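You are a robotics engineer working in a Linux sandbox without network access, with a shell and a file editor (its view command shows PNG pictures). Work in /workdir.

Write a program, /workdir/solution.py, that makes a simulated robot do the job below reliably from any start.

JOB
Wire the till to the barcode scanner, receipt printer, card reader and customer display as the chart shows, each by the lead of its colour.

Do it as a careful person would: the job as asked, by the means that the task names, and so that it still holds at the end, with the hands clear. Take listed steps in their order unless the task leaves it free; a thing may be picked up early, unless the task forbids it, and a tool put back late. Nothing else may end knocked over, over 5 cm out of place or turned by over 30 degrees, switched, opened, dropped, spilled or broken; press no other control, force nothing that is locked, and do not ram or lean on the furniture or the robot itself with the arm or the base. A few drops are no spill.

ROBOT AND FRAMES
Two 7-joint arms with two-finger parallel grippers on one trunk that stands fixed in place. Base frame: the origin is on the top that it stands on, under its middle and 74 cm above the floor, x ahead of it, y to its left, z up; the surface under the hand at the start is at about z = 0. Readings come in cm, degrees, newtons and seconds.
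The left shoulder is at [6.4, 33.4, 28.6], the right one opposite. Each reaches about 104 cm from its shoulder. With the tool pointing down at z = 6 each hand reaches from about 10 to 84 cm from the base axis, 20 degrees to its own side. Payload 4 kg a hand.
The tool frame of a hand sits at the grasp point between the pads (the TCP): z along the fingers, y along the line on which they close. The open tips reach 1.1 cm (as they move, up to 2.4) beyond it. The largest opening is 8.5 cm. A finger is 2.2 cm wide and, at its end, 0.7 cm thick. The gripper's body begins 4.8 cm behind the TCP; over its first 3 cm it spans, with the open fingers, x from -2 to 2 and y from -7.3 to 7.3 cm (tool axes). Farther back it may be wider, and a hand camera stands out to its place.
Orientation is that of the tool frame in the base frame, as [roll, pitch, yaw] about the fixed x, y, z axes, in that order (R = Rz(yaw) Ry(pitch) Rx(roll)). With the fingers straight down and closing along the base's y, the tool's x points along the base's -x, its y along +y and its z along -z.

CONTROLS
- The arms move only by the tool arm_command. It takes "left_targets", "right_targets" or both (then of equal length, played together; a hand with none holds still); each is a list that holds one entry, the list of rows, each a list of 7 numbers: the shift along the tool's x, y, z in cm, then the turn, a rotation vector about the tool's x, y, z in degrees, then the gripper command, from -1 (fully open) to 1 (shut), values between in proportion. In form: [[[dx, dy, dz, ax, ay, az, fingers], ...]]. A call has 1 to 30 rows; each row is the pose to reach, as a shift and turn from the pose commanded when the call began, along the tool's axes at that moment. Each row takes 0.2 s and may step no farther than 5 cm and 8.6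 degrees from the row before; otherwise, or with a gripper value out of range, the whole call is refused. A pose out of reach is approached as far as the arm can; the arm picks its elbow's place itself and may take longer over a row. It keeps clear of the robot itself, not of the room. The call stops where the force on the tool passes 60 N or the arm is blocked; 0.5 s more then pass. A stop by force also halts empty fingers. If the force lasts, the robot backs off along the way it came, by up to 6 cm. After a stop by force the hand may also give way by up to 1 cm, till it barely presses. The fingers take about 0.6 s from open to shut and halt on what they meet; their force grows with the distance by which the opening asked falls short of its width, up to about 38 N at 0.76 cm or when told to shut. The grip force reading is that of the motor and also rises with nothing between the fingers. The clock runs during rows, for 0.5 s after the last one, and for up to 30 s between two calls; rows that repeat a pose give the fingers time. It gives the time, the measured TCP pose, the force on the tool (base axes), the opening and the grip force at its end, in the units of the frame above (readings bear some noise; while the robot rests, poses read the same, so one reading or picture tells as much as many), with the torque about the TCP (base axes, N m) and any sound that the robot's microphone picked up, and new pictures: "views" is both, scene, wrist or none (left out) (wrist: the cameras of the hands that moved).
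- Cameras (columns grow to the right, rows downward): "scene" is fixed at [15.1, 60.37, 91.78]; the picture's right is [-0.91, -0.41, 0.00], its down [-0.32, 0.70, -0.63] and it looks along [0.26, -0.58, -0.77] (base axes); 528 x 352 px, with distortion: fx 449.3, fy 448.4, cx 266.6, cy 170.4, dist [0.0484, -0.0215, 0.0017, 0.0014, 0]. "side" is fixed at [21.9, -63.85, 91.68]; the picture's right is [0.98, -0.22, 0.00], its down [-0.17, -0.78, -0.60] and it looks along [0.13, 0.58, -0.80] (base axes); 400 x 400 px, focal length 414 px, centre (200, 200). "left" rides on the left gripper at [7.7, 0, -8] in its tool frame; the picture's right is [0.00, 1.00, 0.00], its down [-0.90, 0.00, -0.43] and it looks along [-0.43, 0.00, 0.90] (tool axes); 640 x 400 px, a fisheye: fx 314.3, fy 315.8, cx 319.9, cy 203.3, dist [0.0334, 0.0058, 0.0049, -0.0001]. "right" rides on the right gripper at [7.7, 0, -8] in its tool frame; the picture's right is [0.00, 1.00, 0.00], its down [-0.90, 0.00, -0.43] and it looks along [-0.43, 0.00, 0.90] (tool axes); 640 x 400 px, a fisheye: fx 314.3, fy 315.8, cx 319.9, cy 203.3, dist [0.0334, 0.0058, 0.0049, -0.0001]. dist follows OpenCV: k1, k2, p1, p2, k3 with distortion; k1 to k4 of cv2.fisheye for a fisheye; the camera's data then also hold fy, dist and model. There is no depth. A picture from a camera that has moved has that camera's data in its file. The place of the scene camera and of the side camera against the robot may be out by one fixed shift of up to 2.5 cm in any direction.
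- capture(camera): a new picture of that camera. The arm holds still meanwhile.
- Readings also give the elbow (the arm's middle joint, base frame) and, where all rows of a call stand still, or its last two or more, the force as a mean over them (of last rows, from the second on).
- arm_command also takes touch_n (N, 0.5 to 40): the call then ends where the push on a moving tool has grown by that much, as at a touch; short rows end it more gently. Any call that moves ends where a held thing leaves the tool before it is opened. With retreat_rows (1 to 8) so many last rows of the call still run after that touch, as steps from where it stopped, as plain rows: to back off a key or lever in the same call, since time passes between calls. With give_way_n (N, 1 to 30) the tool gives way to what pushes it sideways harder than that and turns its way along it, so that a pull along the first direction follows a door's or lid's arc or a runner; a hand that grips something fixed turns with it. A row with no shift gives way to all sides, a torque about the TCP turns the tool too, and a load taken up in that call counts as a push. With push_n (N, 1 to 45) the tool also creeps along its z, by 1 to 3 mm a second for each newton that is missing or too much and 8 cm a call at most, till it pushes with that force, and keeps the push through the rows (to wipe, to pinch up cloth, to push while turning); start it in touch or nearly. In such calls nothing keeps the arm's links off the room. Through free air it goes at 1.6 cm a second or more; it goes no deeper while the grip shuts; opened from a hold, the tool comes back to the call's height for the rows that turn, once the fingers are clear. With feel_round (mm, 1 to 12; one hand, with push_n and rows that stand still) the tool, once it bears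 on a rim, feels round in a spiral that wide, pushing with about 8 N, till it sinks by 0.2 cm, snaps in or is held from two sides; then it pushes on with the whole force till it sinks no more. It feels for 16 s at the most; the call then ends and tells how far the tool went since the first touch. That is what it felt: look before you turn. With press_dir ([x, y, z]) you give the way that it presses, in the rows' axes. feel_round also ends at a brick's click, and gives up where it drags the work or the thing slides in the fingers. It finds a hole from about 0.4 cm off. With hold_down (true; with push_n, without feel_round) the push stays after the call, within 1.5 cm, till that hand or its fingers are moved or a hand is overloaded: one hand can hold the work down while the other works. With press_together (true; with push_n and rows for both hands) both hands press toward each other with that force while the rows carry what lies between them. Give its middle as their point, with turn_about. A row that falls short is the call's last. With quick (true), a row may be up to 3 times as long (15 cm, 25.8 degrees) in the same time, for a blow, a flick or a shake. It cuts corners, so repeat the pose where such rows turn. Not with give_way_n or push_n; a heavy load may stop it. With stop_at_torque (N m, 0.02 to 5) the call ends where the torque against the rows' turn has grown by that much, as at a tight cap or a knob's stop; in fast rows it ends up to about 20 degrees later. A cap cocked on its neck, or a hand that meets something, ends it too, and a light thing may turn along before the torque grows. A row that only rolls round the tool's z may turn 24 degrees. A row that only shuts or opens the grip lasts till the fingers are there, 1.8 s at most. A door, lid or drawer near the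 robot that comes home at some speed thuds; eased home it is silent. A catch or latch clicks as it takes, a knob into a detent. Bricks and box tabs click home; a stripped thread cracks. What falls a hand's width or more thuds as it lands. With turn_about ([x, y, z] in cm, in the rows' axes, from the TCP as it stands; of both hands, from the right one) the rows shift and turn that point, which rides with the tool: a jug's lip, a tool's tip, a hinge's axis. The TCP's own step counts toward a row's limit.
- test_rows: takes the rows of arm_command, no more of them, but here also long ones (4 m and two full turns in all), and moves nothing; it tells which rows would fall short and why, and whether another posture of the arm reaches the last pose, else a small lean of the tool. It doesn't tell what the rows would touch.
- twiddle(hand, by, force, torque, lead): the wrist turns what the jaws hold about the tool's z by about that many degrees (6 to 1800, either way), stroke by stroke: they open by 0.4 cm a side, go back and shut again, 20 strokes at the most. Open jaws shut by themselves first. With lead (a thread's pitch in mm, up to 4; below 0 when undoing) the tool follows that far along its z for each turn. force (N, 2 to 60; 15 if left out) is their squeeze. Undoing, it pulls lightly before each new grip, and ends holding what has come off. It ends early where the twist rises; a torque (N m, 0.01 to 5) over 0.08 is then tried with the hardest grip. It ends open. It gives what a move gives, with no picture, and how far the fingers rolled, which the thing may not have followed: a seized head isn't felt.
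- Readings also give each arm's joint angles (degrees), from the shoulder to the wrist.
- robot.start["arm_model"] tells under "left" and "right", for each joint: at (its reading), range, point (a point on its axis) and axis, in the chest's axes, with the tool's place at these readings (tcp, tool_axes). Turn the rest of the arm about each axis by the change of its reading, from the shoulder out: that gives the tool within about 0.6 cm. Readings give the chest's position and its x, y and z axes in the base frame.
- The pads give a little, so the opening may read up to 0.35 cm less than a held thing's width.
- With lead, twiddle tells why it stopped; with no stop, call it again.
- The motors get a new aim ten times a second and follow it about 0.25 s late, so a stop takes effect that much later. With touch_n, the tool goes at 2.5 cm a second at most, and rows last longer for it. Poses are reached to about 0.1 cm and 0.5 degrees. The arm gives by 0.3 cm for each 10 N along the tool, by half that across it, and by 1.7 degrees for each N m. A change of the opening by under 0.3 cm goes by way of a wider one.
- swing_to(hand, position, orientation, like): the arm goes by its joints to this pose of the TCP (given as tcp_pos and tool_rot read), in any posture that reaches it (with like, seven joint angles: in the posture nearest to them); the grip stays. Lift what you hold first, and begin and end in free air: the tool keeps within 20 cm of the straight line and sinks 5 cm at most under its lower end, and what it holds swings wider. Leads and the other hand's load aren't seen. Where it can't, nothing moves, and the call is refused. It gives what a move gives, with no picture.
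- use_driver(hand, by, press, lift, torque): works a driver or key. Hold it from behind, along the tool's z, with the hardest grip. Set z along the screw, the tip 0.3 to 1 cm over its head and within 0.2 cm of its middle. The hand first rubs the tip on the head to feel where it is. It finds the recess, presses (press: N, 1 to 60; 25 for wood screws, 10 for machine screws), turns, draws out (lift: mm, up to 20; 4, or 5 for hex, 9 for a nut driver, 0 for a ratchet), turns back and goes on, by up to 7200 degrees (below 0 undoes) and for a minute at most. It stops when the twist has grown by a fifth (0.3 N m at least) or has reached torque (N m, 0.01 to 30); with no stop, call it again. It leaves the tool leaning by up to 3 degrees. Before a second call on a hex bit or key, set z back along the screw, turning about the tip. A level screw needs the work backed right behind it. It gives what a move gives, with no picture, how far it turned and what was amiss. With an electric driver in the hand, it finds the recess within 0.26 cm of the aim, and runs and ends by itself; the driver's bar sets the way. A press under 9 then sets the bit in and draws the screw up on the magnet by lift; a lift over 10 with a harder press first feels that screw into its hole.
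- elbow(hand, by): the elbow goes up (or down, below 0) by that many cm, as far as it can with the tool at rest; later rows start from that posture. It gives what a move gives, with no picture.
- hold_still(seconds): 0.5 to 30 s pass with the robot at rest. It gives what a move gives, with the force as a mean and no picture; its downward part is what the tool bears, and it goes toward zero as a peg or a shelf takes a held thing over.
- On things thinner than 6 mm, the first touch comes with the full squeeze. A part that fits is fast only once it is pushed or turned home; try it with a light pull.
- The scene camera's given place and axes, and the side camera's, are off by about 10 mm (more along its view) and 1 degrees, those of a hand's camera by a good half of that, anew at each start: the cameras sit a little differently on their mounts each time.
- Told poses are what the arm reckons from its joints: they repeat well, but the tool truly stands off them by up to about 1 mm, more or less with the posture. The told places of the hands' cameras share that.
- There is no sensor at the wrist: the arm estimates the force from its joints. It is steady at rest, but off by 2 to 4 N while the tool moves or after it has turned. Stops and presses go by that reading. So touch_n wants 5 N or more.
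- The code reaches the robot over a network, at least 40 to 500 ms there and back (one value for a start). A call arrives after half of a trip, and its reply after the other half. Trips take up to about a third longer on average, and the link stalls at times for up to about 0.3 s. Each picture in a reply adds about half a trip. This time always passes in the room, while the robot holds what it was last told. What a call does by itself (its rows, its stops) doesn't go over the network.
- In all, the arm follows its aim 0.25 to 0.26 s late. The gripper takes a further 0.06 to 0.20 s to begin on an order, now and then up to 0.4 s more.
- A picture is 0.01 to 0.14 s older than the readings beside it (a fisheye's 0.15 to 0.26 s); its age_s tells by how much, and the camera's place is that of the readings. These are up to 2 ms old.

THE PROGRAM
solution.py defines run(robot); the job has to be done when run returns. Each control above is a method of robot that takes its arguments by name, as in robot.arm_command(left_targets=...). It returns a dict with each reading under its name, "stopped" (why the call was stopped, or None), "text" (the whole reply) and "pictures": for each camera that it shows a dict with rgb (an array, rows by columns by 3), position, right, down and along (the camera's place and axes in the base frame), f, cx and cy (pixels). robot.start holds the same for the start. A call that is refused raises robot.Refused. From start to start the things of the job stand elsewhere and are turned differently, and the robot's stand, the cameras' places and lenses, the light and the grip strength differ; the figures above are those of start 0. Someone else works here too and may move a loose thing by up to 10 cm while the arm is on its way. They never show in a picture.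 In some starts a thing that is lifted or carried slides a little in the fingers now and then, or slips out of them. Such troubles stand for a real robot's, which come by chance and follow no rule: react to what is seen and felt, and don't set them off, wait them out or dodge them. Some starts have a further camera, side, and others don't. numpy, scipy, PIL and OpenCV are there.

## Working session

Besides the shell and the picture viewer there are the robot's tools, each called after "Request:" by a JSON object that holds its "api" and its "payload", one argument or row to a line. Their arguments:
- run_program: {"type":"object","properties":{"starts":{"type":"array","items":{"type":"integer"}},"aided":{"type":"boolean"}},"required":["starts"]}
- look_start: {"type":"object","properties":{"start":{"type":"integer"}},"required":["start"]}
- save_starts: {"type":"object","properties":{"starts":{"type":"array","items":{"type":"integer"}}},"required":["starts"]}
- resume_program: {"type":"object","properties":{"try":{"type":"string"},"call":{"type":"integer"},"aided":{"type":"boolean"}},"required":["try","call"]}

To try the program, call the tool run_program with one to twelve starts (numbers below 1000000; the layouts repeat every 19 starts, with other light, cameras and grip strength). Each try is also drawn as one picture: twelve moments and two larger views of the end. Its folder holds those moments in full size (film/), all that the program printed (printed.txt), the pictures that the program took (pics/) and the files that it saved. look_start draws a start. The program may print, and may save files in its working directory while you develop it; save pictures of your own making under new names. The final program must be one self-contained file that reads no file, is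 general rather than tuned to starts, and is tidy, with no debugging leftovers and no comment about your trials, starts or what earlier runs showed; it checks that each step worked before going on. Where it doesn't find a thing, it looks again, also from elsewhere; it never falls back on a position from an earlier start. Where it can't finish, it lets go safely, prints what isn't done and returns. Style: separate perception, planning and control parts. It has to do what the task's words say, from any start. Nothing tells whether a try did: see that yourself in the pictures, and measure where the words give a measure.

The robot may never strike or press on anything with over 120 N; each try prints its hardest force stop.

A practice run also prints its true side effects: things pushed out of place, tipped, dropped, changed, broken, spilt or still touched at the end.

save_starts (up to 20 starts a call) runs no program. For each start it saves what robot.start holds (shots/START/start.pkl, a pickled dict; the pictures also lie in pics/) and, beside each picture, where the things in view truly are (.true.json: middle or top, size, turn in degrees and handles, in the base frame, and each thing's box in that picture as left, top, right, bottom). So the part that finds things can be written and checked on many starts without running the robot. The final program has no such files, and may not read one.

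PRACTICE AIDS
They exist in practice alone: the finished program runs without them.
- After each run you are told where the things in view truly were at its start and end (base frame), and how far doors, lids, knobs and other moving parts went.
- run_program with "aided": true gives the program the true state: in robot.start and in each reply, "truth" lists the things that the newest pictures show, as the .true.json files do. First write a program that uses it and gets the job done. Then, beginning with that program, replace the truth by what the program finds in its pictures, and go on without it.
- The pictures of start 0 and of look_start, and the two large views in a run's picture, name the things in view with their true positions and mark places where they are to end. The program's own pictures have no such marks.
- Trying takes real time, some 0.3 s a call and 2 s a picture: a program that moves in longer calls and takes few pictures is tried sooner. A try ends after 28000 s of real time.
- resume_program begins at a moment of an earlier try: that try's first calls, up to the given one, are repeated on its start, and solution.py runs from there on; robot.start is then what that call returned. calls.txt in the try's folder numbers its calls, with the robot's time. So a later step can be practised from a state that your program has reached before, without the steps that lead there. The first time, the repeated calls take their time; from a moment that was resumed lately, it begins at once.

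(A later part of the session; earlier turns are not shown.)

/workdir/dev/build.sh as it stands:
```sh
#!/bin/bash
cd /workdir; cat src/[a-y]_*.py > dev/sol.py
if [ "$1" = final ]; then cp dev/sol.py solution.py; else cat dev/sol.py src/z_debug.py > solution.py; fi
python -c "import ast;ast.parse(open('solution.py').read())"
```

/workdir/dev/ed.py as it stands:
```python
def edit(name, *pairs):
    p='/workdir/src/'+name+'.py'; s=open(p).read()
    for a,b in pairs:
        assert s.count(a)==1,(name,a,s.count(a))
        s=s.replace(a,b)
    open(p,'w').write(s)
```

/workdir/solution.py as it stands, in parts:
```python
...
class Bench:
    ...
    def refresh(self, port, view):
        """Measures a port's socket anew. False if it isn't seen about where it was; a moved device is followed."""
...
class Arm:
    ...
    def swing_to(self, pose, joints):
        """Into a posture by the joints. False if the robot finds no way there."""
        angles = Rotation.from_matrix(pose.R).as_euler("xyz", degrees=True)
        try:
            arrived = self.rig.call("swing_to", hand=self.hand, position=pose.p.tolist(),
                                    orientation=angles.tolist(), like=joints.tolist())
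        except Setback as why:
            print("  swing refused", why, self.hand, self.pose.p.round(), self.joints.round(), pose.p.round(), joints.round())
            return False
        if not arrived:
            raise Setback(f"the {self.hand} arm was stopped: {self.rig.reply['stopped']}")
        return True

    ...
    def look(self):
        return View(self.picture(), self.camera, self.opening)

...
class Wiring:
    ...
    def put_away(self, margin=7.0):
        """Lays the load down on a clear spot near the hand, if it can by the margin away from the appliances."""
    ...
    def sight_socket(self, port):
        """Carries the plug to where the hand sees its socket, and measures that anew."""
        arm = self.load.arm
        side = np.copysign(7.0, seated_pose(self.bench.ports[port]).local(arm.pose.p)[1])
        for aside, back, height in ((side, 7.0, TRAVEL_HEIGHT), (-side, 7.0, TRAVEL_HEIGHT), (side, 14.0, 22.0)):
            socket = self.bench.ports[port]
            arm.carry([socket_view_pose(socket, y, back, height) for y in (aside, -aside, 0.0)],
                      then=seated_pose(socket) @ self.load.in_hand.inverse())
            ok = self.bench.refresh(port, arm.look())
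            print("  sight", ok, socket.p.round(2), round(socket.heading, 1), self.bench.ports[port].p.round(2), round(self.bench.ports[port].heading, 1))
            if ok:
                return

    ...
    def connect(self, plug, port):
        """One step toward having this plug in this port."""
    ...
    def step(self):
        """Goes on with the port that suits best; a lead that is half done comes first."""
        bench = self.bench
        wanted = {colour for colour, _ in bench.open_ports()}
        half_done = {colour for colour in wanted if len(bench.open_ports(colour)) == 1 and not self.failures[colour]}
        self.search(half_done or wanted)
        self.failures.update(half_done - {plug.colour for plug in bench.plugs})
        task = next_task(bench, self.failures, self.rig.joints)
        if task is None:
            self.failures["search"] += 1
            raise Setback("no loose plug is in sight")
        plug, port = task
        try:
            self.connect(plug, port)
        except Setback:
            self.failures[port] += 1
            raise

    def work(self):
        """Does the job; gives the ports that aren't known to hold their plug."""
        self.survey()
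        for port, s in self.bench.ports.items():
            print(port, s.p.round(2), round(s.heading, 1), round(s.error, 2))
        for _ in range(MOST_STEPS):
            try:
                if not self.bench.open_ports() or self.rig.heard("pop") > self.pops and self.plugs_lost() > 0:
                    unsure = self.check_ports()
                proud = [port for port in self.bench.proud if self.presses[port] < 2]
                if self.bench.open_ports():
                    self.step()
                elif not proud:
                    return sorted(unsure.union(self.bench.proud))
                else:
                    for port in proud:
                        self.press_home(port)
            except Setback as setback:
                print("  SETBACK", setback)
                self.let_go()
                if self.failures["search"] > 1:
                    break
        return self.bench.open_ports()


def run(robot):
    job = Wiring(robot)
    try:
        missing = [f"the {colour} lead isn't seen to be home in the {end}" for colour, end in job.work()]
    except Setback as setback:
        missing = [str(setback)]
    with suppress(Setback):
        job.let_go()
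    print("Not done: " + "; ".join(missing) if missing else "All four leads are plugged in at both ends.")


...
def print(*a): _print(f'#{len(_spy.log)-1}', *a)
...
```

```bash
cd /workdir && rm -rf dev/src_debug && cp -r src dev/src_debug && python - <<'EOF'
import sys,re; sys.path.insert(0,'dev')
from ed import edit
edit('i_job',
('''            ok = self.bench.refresh(port, arm.look())
''',''),
('''            if ok:
''','''            if self.bench.refresh(port, arm.look()):
'''),
('''        for port, s in self.bench.ports.items():
            print(port, s.p.round(2), round(s.heading, 1), round(s.error, 2))
''',''),
('''                print("  SETBACK", setback)
''','''                KEEP(f"Starting over from a fresh look: {setback}.")
'''),
('print("Not done: "','KEEP("Not done: "'))
edit('h_arms',('except Setback as why:','except Setback:'))
for n in ('i_job','h_arms','e_bench'):
    p=f'src/{n}.py'; s=open(p).read()
    s=re.sub(r'(?m)^ *print\(.*\n','',s).replace('KEEP(','print(')
    open(p,'w').write(s)
EOF
dev/build.sh final; grep -n "print(" solution.py; wc -l solution.py; awk 'length>125' solution.py | wc -l; cat src/d_plugs.py
```

```text
1378:def footprint(plug, along=0.0):
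1385:    return [Grasp(footprint(plug, station), width, width + slack) for slack in (1.6, 1.1, 0.75) for station in stations]
1506:        grasp = Grasp(footprint(plug, station), width, width + 0.6, tilt=(np.clip(roll + 8.0 * np.sign(roll), -38, 38), 0))
1530:    return [tool_pose(footprint(plug).p + 4.0 * ahead(heading) + TRAVEL_HEIGHT * UP, heading)
1687:            cost = (taken_area(views, footprint(there), (-2.6, 2.8), (-2.4, 2.5), plug.colour, fine=False)
1689:                    + 0.3 * taken_area(views, footprint(there), (-1.8, 1.2), (-2.4, 2.5), fine=False)
1690:                    + 6.0 * any_within(others, footprint(there), 3.5, 3.2) + 2.0 * bench.tries(there.pose.p)
1726:    spots = [(footprint(plug, x).p, r) for x, r in ((0.0, plug.shape.width / 2), (-2.5, BOOT[2]), (1.8, 0.5))]
1795:    return (Grasp(footprint(plug, 1.2), height, height + 1.4, tilt=(0.0, 25.0)),
1796:            Grasp(footprint(plug, -1.0), width, width + 1.2))
2493:                print(f"Starting over from a fresh look: {setback}.")
2508:    print("Not done: " + "; ".join(missing) if missing else "All four leads are plugged in at both ends.")
2508 solution.py
0

# ======================================================================================
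# Perception: plugs
# ======================================================================================

@dataclass(eq=False)
class Plug:
    """A plug: the pose of its body's middle, x toward the tip and z through a broad side."""
    colour: str
    pose: Pose
    score: float = 0.0          # how well its outline fits the pictures, up to 1
    view: View = None           # the first of those pictures
    twin: Pose = None           # the lead's other plug, if it lies so close that their outlines merge

    @property
    def shape(self):
        return SHAPES[self.colour]


def prism(xs, widths, heights, is_round):
    """The corners of a box or a cone between two stations of the x axis."""
    angles = np.linspace(0.0, 2 * np.pi, 12, endpoint=False)
    section = np.column_stack([np.cos(angles), np.sin(angles)]) * 1.02 if is_round else grid([-1, 1], [-1, 1])
    return np.concatenate([np.column_stack([np.full(len(section), x), section * (w / 2, h / 2)])
                           for x, w, h in zip(xs, widths, heights)])


@cache
def plug_parts(shape):
    """The corners of the body, the boot and the metal tip."""
    half, boot = shape.length / 2, (2 * BOOT[1], 2 * CABLE_RADIUS)
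    body = prism((-half, half), [shape.width] * 2, [shape.height] * 2, shape.round)
    if not shape.round:
        body = np.concatenate([body - 0.09 * np.sign(body) * (1 - axis) for axis in np.eye(3)])
    return (body,
            prism((-half, -half - BOOT[0] - 0.5), boot, boot, True),
            prism((half, half + shape.tip), *[[size - 0.12] * 2 for size in shape.hole], shape.round))


def outside(points, corners):
    """How far 2-D points lie outside the convex hull of the corners; negative inside."""
    hull = corners[cv2.convexHull(corners.astype(np.float32), returnPoints=False)[:, 0]]
    normals = (np.roll(hull, -1, axis=0) - hull)[:, ::-1] * (1, -1)
    normals /= np.linalg.norm(normals, axis=1)[:, None] + 1e-12
    return (points @ normals.T - np.sum(hull * normals, axis=1)).max(axis=1)


def silhouette(view, plug, scale):
    """1 where the view shows the plug, taken to be so much larger."""
    mask = np.zeros_like(view.free)
    for part in plug_parts(plug.shape):
        outline = cv2.convexHull(np.round(view.project(plug.pose.carry(part * scale))).astype(np.int32))
        cv2.fillConvexPoly(mask, outline, 1.0)
    return mask


def thin_parts(view, colour, radius):
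    """1 where a colour's patch is too narrow to hold a disc of that radius in pixels."""
    core = view.depth_inside[colour] > radius
    from_core = cv2.distanceTransform((~core).astype(np.uint8), cv2.DIST_L2, 5)
    return np.clip((from_core - radius - 1.5) / 1.5, 0.0, 1.0)


class PlugPatch:
    """The pixels of one view round a plug, to be explained by the plug's outline."""

    def __init__(self, view, plug, margin=0.7):
        self.view, self.shape = view, plug.shape
        self.distance = view.distance(plug.pose.p)
        axis = (plug.pose.p - view.pose.p) / self.distance
        across = np.cross(axis, view.pose.R[:, 1])
        across /= np.linalg.norm(across)
        self.axes = np.column_stack([across, np.cross(axis, across), axis])
        self.pixel = self.distance / view.camera.lens.f[0]
        stride = max(1, round(0.06 / self.pixel))
        span = np.arange(-4.5, 4.5, stride * self.pixel) / self.pixel
        pixels = np.round(view.project(plug.pose.p)) + np.round(grid(span, span))
        points = self.flatten(view.rays(pixels))
        half = self.shape.length / 2
        zone = prism((-half - BOOT[0] + margin - 0.1, half + self.shape.tip - margin),
                     [self.shape.width] * 2, [self.shape.height] * 2, self.shape.round)
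        near = outside(points, self.flatten(plug.pose.carry(zone) - view.pose.p)) < margin
        pixels, points = pixels[near], points[near]
        others = np.max([remap(view.near_colour[c], pixels) for c in COLOURS if c != plug.colour], axis=0)
        keep = (remap(view.free, pixels) > 0.99) & (others < 0.33)
        self.share = keep.mean()
        if plug.twin is not None:
            for part in plug_parts(self.shape):
                keep &= outside(points, self.flatten(plug.twin.carry(part) - view.pose.p)) > 0.2
        self.pixels, self.points = pixels[keep], points[keep]
        self.seen = np.minimum(remap(view.colour[plug.colour], pixels), 1.0)[keep]
        self.cable = remap(thin_parts(view, plug.colour, 0.45 / self.pixel), pixels)[keep]

    def flatten(self, rays):
        d = rays @ self.axes
        return d[:, :2] / d[:, 2:] * self.distance

    def cover(self, pose, grow=0.0):
        """How much of each pixel the body, the boot and the tip fill."""
        body, boot, tip = (outside(self.points, self.flatten(pose.carry(part) - self.view.pose.p)) / self.pixel
                           for part in plug_parts(self.shape))
        body, boot, tip = ndtr((grow - body) / 1.2), ndtr((grow - boot) / 1.2), ndtr((-grow - tip) / 1.2)
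        if pose.local(self.view.pose.p)[0] > self.shape.length / 2:
            return body * (1.0 - tip), boot * (1.0 - body), tip
        return body, boot * (1.0 - body), tip * (1.0 - body)

    def misfit(self, pose, grow):
        body, boot, _ = self.cover(pose, grow)
        excess = body + boot - self.seen
        return np.where(excess < 0.0, excess * (1.0 - 0.85 * self.cable), excess)

    def score(self, pose, grow):
        """1 where the body is filled, the boot is filled, the rest is empty and the tip is grey."""
        body, boot, tip = self.cover(pose, grow)
        rest, filled = np.clip(1.0 - body - boot, 0.0, 1.0), np.minimum(self.seen / 0.6, 1.0)
        grey = np.linalg.norm(remap(self.view.chroma, self.pixels), axis=1) > 0.12

        def mean(values, weights):
            return (np.sum(values * weights ** 3) + 1.5) / (np.sum(weights ** 3) + 2.0)

        counts = 1.0 - 0.4 * self.cable
        marks = np.array([mean(filled, body), 0.15 + mean(filled, boot), mean(1.0 - filled, rest * counts),
                          0.4 + mean(grey * (1.0 - filled), tip * counts)])
        return float(1.0 - np.linalg.norm(np.maximum(1.0 - marks, 0.0)))


def fit_plug(views, plug, spread, rounds=2):
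    """The plug moved to fit the views; spread is how far it may be off along and about its own axes."""
    spread = np.asarray(spread, float)
    loose, start = spread > 0, plug.pose

    def placed(x):
        step = np.zeros(6)
        step[loose] = x[1:] * spread[loose]
        return start.nudged(step)

    x = np.zeros(1 + loose.sum())
    for _ in range(rounds):
        patches = [p for p in (PlugPatch(v, replace(plug, pose=placed(x))) for v in views) if p.share > 0.3]
        if not patches:
            return replace(plug, score=0.0)
        weights = [1.0 / (1.0 + (ndimage.uniform_filter1d(np.abs(p.misfit(placed(x), x[0])), 5) / 0.7) ** 4)
                   for p in patches]

        def misfit(x):
            return np.concatenate([p.misfit(placed(x), x[0]) * w for p, w in zip(patches, weights)]
                                  + [1.0 * x[1:], 2.0 * x[:1]])

        x = least_squares(misfit, x, method="lm", max_nfev=25 * len(x), ftol=1e-4, xtol=1e-4).x
    score = np.average([p.score(placed(x), x[0]) for p in patches], weights=[p.share ** 4 for p in patches])
    return replace(plug, pose=placed(x), score=float(score), view=views[0])


ON_DESK = (1.0, 1.0, 0.0, 0.0, 0.0, 20.0)
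SURE, DOUBTFUL = 0.62, 0.4      # scores of a plug's outline
OUTLINE_BIAS = (0.1, 1.0)       # the sinking and pitching by which blur misleads about a held plug


def rolled(plug, angle):
    """The plug as it would lie on the desk rolled by that angle."""
    height = np.abs(ahead(angle)[:2]) @ (plug.shape.height, plug.shape.width) / 2
    return replace(plug, pose=at_height(plug.pose, height).nudged([0, 0, 0, angle, 0, 0]))


def fit_on_side(views, plug):
    """The plug fitted as lying on a narrow side, but given with the level pose that it would have lying flat."""
    fit = fit_plug(views, rolled(plug, 90.0), (1.0, 0.0, 1.0, 0.0, 20.0, 0.0))
    return replace(fit, pose=at_height(level_pose(fit.pose.p, fit.pose.heading), plug.pose.p[2]))


def fit_on_desk(views, plug):
    """The plug fitted as lying flat or, where that is plainly better, on a narrow side."""
    flat = fit_plug(views, plug, ON_DESK)
    side = fit_on_side(views, plug) if plug.shape == FLAT and 0.3 < flat.score < SURE + 0.1 else flat
    return side if side.score > max(flat.score + 0.1, SURE + 0.1) else flat


def overlapping(a, b):
    """Whether two plugs' bodies can't both be where they are thought to be."""
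    x, y, _ = np.abs(a.pose.local(b.pose.carry(grid([-0.9, 0.0, 0.9], [0.0], [0.0])))).T
    return bool(np.any((x < a.shape.length / 2) & (y < 0.72 * a.shape.width)))


def plug_guesses(view, colour, z):
    """Level poses at that height for the patches of this colour that are too thick to be cable."""
    shape = SHAPES[colour]
    depth = blur(view.depth_inside[colour], 1.5)
    rows, columns = np.nonzero((depth == cv2.dilate(depth, np.ones((9, 9)))) & (depth > 1.8))
    rays = view.rays(np.column_stack([columns, rows]))
    reach = (z - view.pose.p[2]) / np.minimum(rays[:, 2], -1e-3)
    radius = depth[rows, columns] * reach / view.camera.lens.f[0]
    side = shape.width / 2 + 0.55
    probes = np.array([(x, y * shape.width, 1.0) for x in (-0.9, 0.0, 0.9) for y in (-0.3, 0.0, 0.3)]
                      + [(x, 0.0, 1.5) for x in (-1.8, -2.2, -2.6)] + [(2.1, 0.0, -3.0)]
                      + [(x, y, -0.7) for x in (-1.0, 0.0, 1.0) for y in (-side, side)]
                      + [(-2.3, y, -1.5) for y in (-0.7, 0.7)])
    x, y, heading = grid(*[np.arange(-1.5, 1.6, 0.25)] * 2, np.radians(np.arange(0.0, 360.0, 8.0))).T[..., None]
    offsets = np.stack(np.broadcast_arrays(x + probes[:, 0] * np.cos(heading) - probes[:, 1] * np.sin(heading),
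                                           y + probes[:, 0] * np.sin(heading) + probes[:, 1] * np.cos(heading),
                                           0.0), -1)
    soft, guesses = blur(np.minimum(view.colour[colour], 1.0) * view.free, 1.0), []
    for i in np.argsort(-radius):
        spot = view.pose.p + reach[i] * rays[i]
        if 0.36 < radius[i] < 1.8 and reach[i] < 60.0 and all(np.linalg.norm(spot - g.pose.p) > 1.2 for g in guesses):
            merit = view.sample(soft, spot + offsets) @ probes[:, 2]
            least = max(6.5, merit.max() - 3.0)
            for _ in range(4):
                best = np.argmax(merit)
                if merit[best] > least:
                    pose = level_pose(spot + (x[best, 0], y[best, 0], 0.0), np.degrees(heading[best, 0]))
                    guesses.append(Plug(colour, pose))
                    alike = (np.hypot(x - x[best], y - y[best]) < 1.05) & (np.cos(heading - heading[best]) > 0.0)
                    merit[alike[:, 0]] = 0.0
    return guesses


def find_plugs(view, colour):
    """Plugs of one colour that may lie on the desk, the likeliest first."""
    guesses = plug_guesses(view, colour, SHAPES[colour].height / 2)
    fits = [fit_on_desk([view], guess) for guess in guesses]
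    for a, b in combinations(guesses, 2):
        if np.linalg.norm(a.pose.p - b.pose.p) < 3.4 and not overlapping(a, b):
            a = fit_plug([view], replace(a, twin=b.pose), ON_DESK)
            b = fit_plug([view], replace(b, twin=a.pose), ON_DESK)
            if min(a.score, b.score) > SURE + 0.1 and not overlapping(a, b):
                fits += [replace(a, twin=b.pose), b]
    return sorted(fits, key=lambda plug: -plug.score)


def crossings(view, plug):
    """The stations along a plug, from its boot to its tip, at which a lead of another colour lies on it."""
    shape = plug.shape
    xs = np.arange(-shape.length / 2 - BOOT[0] - 0.3, shape.length / 2 + shape.tip, 0.1)
    top = grid(xs, np.array([-0.3, 0.0, 0.3]) * shape.width, [shape.height / 2])
    top[top[:, 0] < -shape.length / 2, 1] *= 0.2
    others = np.max([view.sample(view.colour[c], plug.pose.carry(top)) for c in COLOURS if c != plug.colour], axis=0)
    return xs[others.reshape(len(xs), -1).max(axis=1) > 0.6]


def slip_of(view, held):
    """How far a held plug's tip has sunk and how far the plug has pitched; None if it isn't seen.

    Three steps in the plug's width tell: the front of its body, the rear, and the end of its boot.
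    """
    shape, pose = held.shape, view.tool @ held.pose
    half, top = shape.length / 2, shape.height / 2 - 0.04
    front, rear = ((half + 0.02, 0.0, top), (-half - 0.16, 0.0, -0.3)) if shape.round else (
        (half - 0.12, 0.0, top), (-half - 0.09, 0.0, -top))
    marks = np.array([front, rear, (-half - BOOT[0] - 0.16, 0.0, 0.0)])
    level = np.percentile(view.sample(view.colour[held.colour], pose.carry(np.linspace(marks[0], marks[2], 20))), 70)
    if level < 0.3:
        return None
    image = np.clip(1.25 * view.colour[held.colour] / level - 0.15, 0.0, 1.0)
    scale = view.camera.lens.f[0] / view.distance(pose.p)
    strips = (0.2 if shape.round else 0.45, shape.width / 2 - 0.05, 0.55)
    offsets = [0.0]
    for uv, strip, sign, reach in zip(view.project(pose.carry(marks)), strips, (1, -1, -1), (16.0, 7.0, 6.0)):
        profile = cv2.blur(image, (2 * round(strip * scale) + 1, 1))
        offset, _ = find_edges(sign * blur(profile, 0.8), uv[None] + (0.0, offsets[-1]), np.array([[0.0, 1.0]]), reach)
        offsets.append(offsets[-1] + offset[0])

    def misses(slip):
        moved = pose.nudged([slip[0], 0.0, -slip[1], 0.0, -slip[2], 0.0])
        rows = view.project(moved.carry(marks))[:, 1] - view.project(pose.carry(marks))[:, 1]
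        return np.r_[(rows - offsets[1:]) / (0.6, 1.2, 0.8), slip / (0.08, 0.3, 12.0)]

    _, sunk, pitch = least_squares(misses, np.zeros(3)).x
    return sunk - (half + shape.tip) * np.sin(np.radians(pitch)) + OUTLINE_BIAS[0], pitch + OUTLINE_BIAS[1]


def slipped(pose, shape, sunk, pitch):
    """A plug's pose once its tip has sunk and it has pitched by so much."""
    tip = shape.length / 2 + shape.tip
    return pose.nudged([tip, 0.0, -sunk, 0.0, -pitch, 0.0]).nudged([-tip, 0.0, 0.0, 0.0, 0.0, 0.0])


def roll_of(views, plug):
    """How far a plug lies rolled about its own axis, from -90 to 90."""
    fits = [fit_plug(views, rolled(plug, angle), (1.0, 1.0, 0.1, 20.0, 3.0, 20.0)) for angle in (0.0, -40.0, 40.0, 90.0)]
    best = max(fits, key=lambda fit: fit.score + 0.01 * (fit is fits[0]))
    return float(np.degrees(np.arctan(best.pose.R[2, 1] / best.pose.R[2, 2])))


# ======================================================================================
# Perception: cables
# ======================================================================================

def cable_spots(view, colour):
    """Level frames about a centimetre apart on what shows of a cable, each twice, facing both ways."""
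    plane = view.plane(0.3, 26.0, 0.1)
    flat = view.sample(np.minimum(view.colour[colour], 1.0) * view.free, plane)
    xx, xy, yy = (ndimage.gaussian_filter(flat, 2.0, order=order) for order in ((2, 0), (1, 1), (0, 2)))
    thick = cv2.dilate(blur(flat, 5.0), np.ones((11, 11))) > 0.75
    ridge = np.minimum(np.hypot(xx - yy, 2 * xy), -xx - yy) * ~thick
    spots = []
    while ridge.max() > 0.04:
        i, j = np.unravel_index(ridge.argmax(), ridge.shape)
        heading = np.degrees(np.arctan2(2 * xy[i, j], xx[i, j] - yy[i, j])) / 2
        spots += [level_pose(plane[i, j] * (1, 1, 0), heading + turned) for turned in (0.0, 180.0)]
        cv2.circle(ridge, (int(j), int(i)), 8, 0.0, -1)
    return spots


def cable_before(view, socket):
    """The colour of a lead whose cable runs close before the socket; None if there is none."""
    front = view.on_desk(socket.p - 1.2 * ahead(socket.heading))
    near = [colour for colour in COLOURS for spot in cable_spots(view, colour) if np.linalg.norm(spot.p - front) < 2.2]
    return max(set(near), key=near.count) if len(near) > 4 else None


def snagged(view):
    """Whether a cable hangs across one of the hand's own fingers."""
    tip, pitch = finger_reach(view.opening), 0.05
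    ys = view.opening / 2 + np.arange(0.25, 0.6, pitch)
    faces = view.tool.carry(grid([PAD_HALF], np.r_[-ys, ys], np.arange(tip - 5.0, tip - 0.3, pitch)))
    vivid = view.any_colour * (np.ptp(blur(view.rgb, 1.0), axis=2) > 25.0)
    return np.sum(view.sample(vivid, faces) > 0.7) * pitch ** 2 > 0.13


def draped_on(view, socket, colour):
    """The points on top of a socket's appliance that are covered by a lead which runs up there from the desk."""
    patches = cv2.connectedComponents((view.near_colour[colour] * view.free > 0.5).astype(np.uint8))[1]

    def patches_at(xs, ys, z):
        points = grid(np.arange(*xs, 0.2), np.arange(*ys, 0.2), [z + CABLE_RADIUS])
        points = level_pose(socket.p * (1, 1, 0), socket.heading).carry(points)
        return points, ndimage.map_coordinates(patches, view.project(points).T[::-1], order=0)

    top, on_top = patches_at((0.5, 9.0), (-3.0, 3.0), FRONT_HEIGHT)
    return top[(on_top > 0) & np.isin(on_top, patches_at((-10.0, -2.0), (-20.0, 20.0), 0.0)[1])]


def trace_cable(view, plug, length=20.0, step=0.5):
    """Level frames along the cable from the plug's boot on, x pointing back toward the plug."""
    point = plug.pose.carry((-plug.shape.length / 2 - BOOT[0], 0.0, 0.0)) * (1, 1, 0)
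    heading, frames = plug.pose.heading, []
    evidence = np.maximum(np.minimum(view.colour[plug.colour], 1.0), 0.4 * np.minimum(view.any_colour, 1.0))
    bends, reaches = np.arange(-30.0, 31.0, 3.0), np.arange(0.3, 1.6, 0.2)
    for _ in range(int(length / step)):
        ways = np.array([ahead(heading + bend) for bend in bends])
        merit = view.sample(evidence, point + 0.3 * UP - reaches[:, None, None] * ways).mean(axis=0)
        best = np.argmax(ndimage.gaussian_filter1d(merit, 1.5) - 0.1 * (bends / 30.0) ** 2)
        if merit[best] < 0.35:
            break
        heading, point = heading + bends[best], point - step * ways[best]
        frames.append(level_pose(point, heading))
    return frames
```

```bash
cd /workdir && python - <<'EOF'
import ast,re,builtins,symtable
src=open('solution.py').read(); t=ast.parse(src)
names=set()
for n in ast.walk(t):
    if isinstance(n,(ast.FunctionDef,ast.ClassDef)): names.add(n.name)
for n in t.body:
    if isinstance(n,ast.Assign): names|={x.id for tg in n.targets for x in ast.walk(tg) if isinstance(x,ast.Name)}
    if isinstance(n,(ast.Import,ast.ImportFrom)): names|={a.asname or a.name for a in n.names}
print('unused',[n for n in sorted(names) if len(re.findall(r'\b'+n+r'\b',src))<2])
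def walk(tab):
    for s in tab.get_symbols():
        if tab.get_type()=='function' and s.is_global() and s.get_name() not in names and not hasattr(builtins,s.get_name()): print('undefined',tab.get_name(),s.get_name())
    for c in tab.get_children(): walk(c)
walk(symtable.symtable(src,'s','exec'))
for f in ast.walk(t):
    if isinstance(f,ast.FunctionDef):
        st={x.id for x in ast.walk(f) if isinstance(x,ast.Name) and isinstance(x.ctx,ast.Store)}|{a.arg for a in f.args.args}
        ld={x.id for x in ast.walk(f) if isinstance(x,ast.Name) and isinstance(x.ctx,ast.Load)}
        if st-ld-{'_','self'}: print('unused local',f.name,st-ld-{'_','self'})
EOF
awk 'length>122{print length": "FNR}' solution.py | tr '\n' ' '
```

```text
unused ['__matmul__']
123: 1093 123: 1162 124: 1401 123: 1506 124: 1685 124: 1728 
```

```bash
cd /workdir && python - <<'EOF'
import sys,re; sys.path.insert(0,'dev')
from ed import edit
edit('i_job',
('''MOST_DIP = 20.0             # how far it may point down and still be levelled by leaning the hand
''','''MOST_DIP = 20.0             # how far it may point down and still be levelled by leaning the hand
TROUBLES = (Setback, ValueError, cv2.error)     # a fit that breaks down on a picture is a setback too
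'''),
('''            self.connect(plug, port)
        except Setback:''','''            self.connect(plug, port)
        except TROUBLES:'''),
('''            except Setback as setback:
                print(''','''            except TROUBLES as setback:
                print('''),
('''    except Setback as setback:
        missing''','''    except TROUBLES as setback:
        missing'''),
('''            with suppress(Setback):
                self.put_away()''','''            with suppress(*TROUBLES):
                self.put_away()'''))
EOF
dev/build.sh final; cp solution.py dev/final_a.py; sed -n '/^class Wiring/,/def search/p' solution.py; sed -n '/    def sight_socket/,/def sweep/p' solution.py; tail -42 solution.py; python -c "import solution" && rm -rf __pycache__
```

```text
class Wiring:
    def __init__(self, robot):
        self.rig, self.bench = Rig(robot), Bench()
        self.failures = Counter()
        self.presses = Counter()
        self.pops = 0           # how many plugs had been heard to come out at the last check
        self.load = None

    # ---- finding things ----

    def first_look(self, arm):
        """Looks over the hand's half of the desk, and finds the camera's place from the fingers."""
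        shots = [(self.rig.robot.start["pictures"][arm.hand], arm.pose)]
        for place in ((30.0, 22.0, 24.0), (26.0, 26.0, 20.0), (30.0, 18.0, 30.0)):
            arm.travel(tool_pose(on_side(arm.hand, place), 0.0, 8.0))
            shots.insert(0, (arm.picture(), arm.pose))
            arm.camera = calibrate_camera(shots)
            if arm.camera is not None:
                return View(shots[0][0], arm.camera, arm.opening)
        raise Setback(f"the {arm.hand} camera doesn't show its fingers clearly")

    def survey(self):
        """Finds the eight sockets, and reads their labels from close by to see which belong together."""
        bench, looked = self.bench, []

        def look_from(*poses):
            self.rig.front = bench.front()
            view = self.rig.look_from(*poses)
            if view is not None:
                bench.note_sockets(view)

        for arm in sorted(self.rig.arms.values(), key=lambda arm: abs(arm.pose.p[1])):
            view = self.first_look(arm)
            bench.note_sockets(view)
            bench.note_plugs(view)
        for back, margin in ((6.0, 0.6), (4.0, 0.4), (3.0, 0.2)):
            while not bench.row() and len(looked) < 16:
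                looked.append(next_row_view(bench, looked))
                look_from(looked[-1])
            for socket in bench.lookalikes():
                look_from(*(socket_view_pose(socket, 0.0, back, 6.0 + back, lean) for lean in (25.0, 12.0)))
            if bench.work_out_wiring(margin):
                bench.close_survey()
                self.rig.front = till_front(bench)
                return
        raise Setback("the sockets and their labels weren't all found")

    def search(self, colours):
    def sight_socket(self, port):
        """Carries the plug to where the hand sees its socket, and measures that anew."""
        arm = self.load.arm
        side = np.copysign(7.0, seated_pose(self.bench.ports[port]).local(arm.pose.p)[1])
        for aside, back, height in ((side, 7.0, TRAVEL_HEIGHT), (-side, 7.0, TRAVEL_HEIGHT), (side, 14.0, 22.0)):
            socket = self.bench.ports[port]
            arm.carry([socket_view_pose(socket, y, back, height) for y in (aside, -aside, 0.0)],
                      then=seated_pose(socket) @ self.load.in_hand.inverse())
            if self.bench.refresh(port, arm.look()):
                return

    def present(self, socket):
        """Holds the plug level just before the socket, notes how it sits in the fingers, and gives the view."""
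        load, arm, plug = self.load, self.load.arm, self.load.plug
        for _ in range(3):
            front = seated_pose(socket, plug.shape.tip + 1.4) @ load.in_hand.inverse()
            arm.reach(front.nudged([0.0, 0.3 * arm.camera.true.p[1], 0.0, 0.0, 0.0, 0.0]), step=1.0, touch_n=15.0)
            view = arm.look()
            slip = slip_of(view, replace(plug, pose=load.in_hand)) if arm.holds(load.grasp.width) else None
            sunk, pitch = slip or (np.inf, 0.0)
            if abs(sunk) < MOST_SINK and PITCHES[0] < pitch < PITCHES[1]:
                load.in_hand = slipped(load.in_hand, plug.shape, sunk - np.clip(sunk, -0.06, 0.06), 0.0)
                return view
            if not -MOST_DIP < pitch <= PITCHES[0]:
                break
            load.in_hand = slipped(load.in_hand, plug.shape, sunk, pitch)
        raise Setback(f"the {plug.colour} plug has slipped in the fingers")

    def line_up(self, socket):
        """Brings the plug before the socket, and measures the hole from there."""
        load, plug = self.load, self.load.plug
        load.arm.reach(seated_pose(socket, 3.5).shifted(6.0 * UP) @ load.in_hand.inverse(), step=3.0, rest=0)
        view = self.present(socket)
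        seen = measure_between_fingers(view, socket, replace(plug, pose=view.tool @ load.in_hand))
        if seen is None:
            raise Setback(f"the {plug.colour} plug's socket isn't where it was")
        return seen

    def sweep(self, socket):
        if task is None:
            self.failures["search"] += 1
            raise Setback("no loose plug is in sight")
        plug, port = task
        try:
            self.connect(plug, port)
        except TROUBLES:
            self.failures[port] += 1
            raise

    def work(self):
        """Does the job; gives the ports that aren't known to hold their plug."""
        self.survey()
        for _ in range(MOST_STEPS):
            try:
                if not self.bench.open_ports() or self.rig.heard("pop") > self.pops and self.plugs_lost() > 0:
                    unsure = self.check_ports()
                proud = [port for port in self.bench.proud if self.presses[port] < 2]
                if self.bench.open_ports():
                    self.step()
                elif not proud:
                    return sorted(unsure.union(self.bench.proud))
                else:
                    for port in proud:
                        self.press_home(port)
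            except TROUBLES as setback:
                print(f"Starting over from a fresh look: {setback}.")
                self.let_go()
                if self.failures["search"] > 1:
                    break
        return self.bench.open_ports()


def run(robot):
    job = Wiring(robot)
    try:
        missing = [f"the {colour} lead isn't seen to be home in the {end}" for colour, end in job.work()]
    except TROUBLES as setback:
        missing = [str(setback)]
    with suppress(Setback):
        job.let_go()
    print("Not done: " + "; ".join(missing) if missing else "All four leads are plugged in at both ends.")
```

```bash
cd /workdir; ls; cmp solution.py dev/final_a.py && echo same; wc solution.py; free -m
```

```text
dev
mont.py
pics
runs
shots
solution.py
src
start0
truth.py
same
  2509  14761 124888 solution.py
               total        used        free      shared  buff/cache   available
Mem:            3984         369        3623          13         227        3614
Swap:              0           0           0
```

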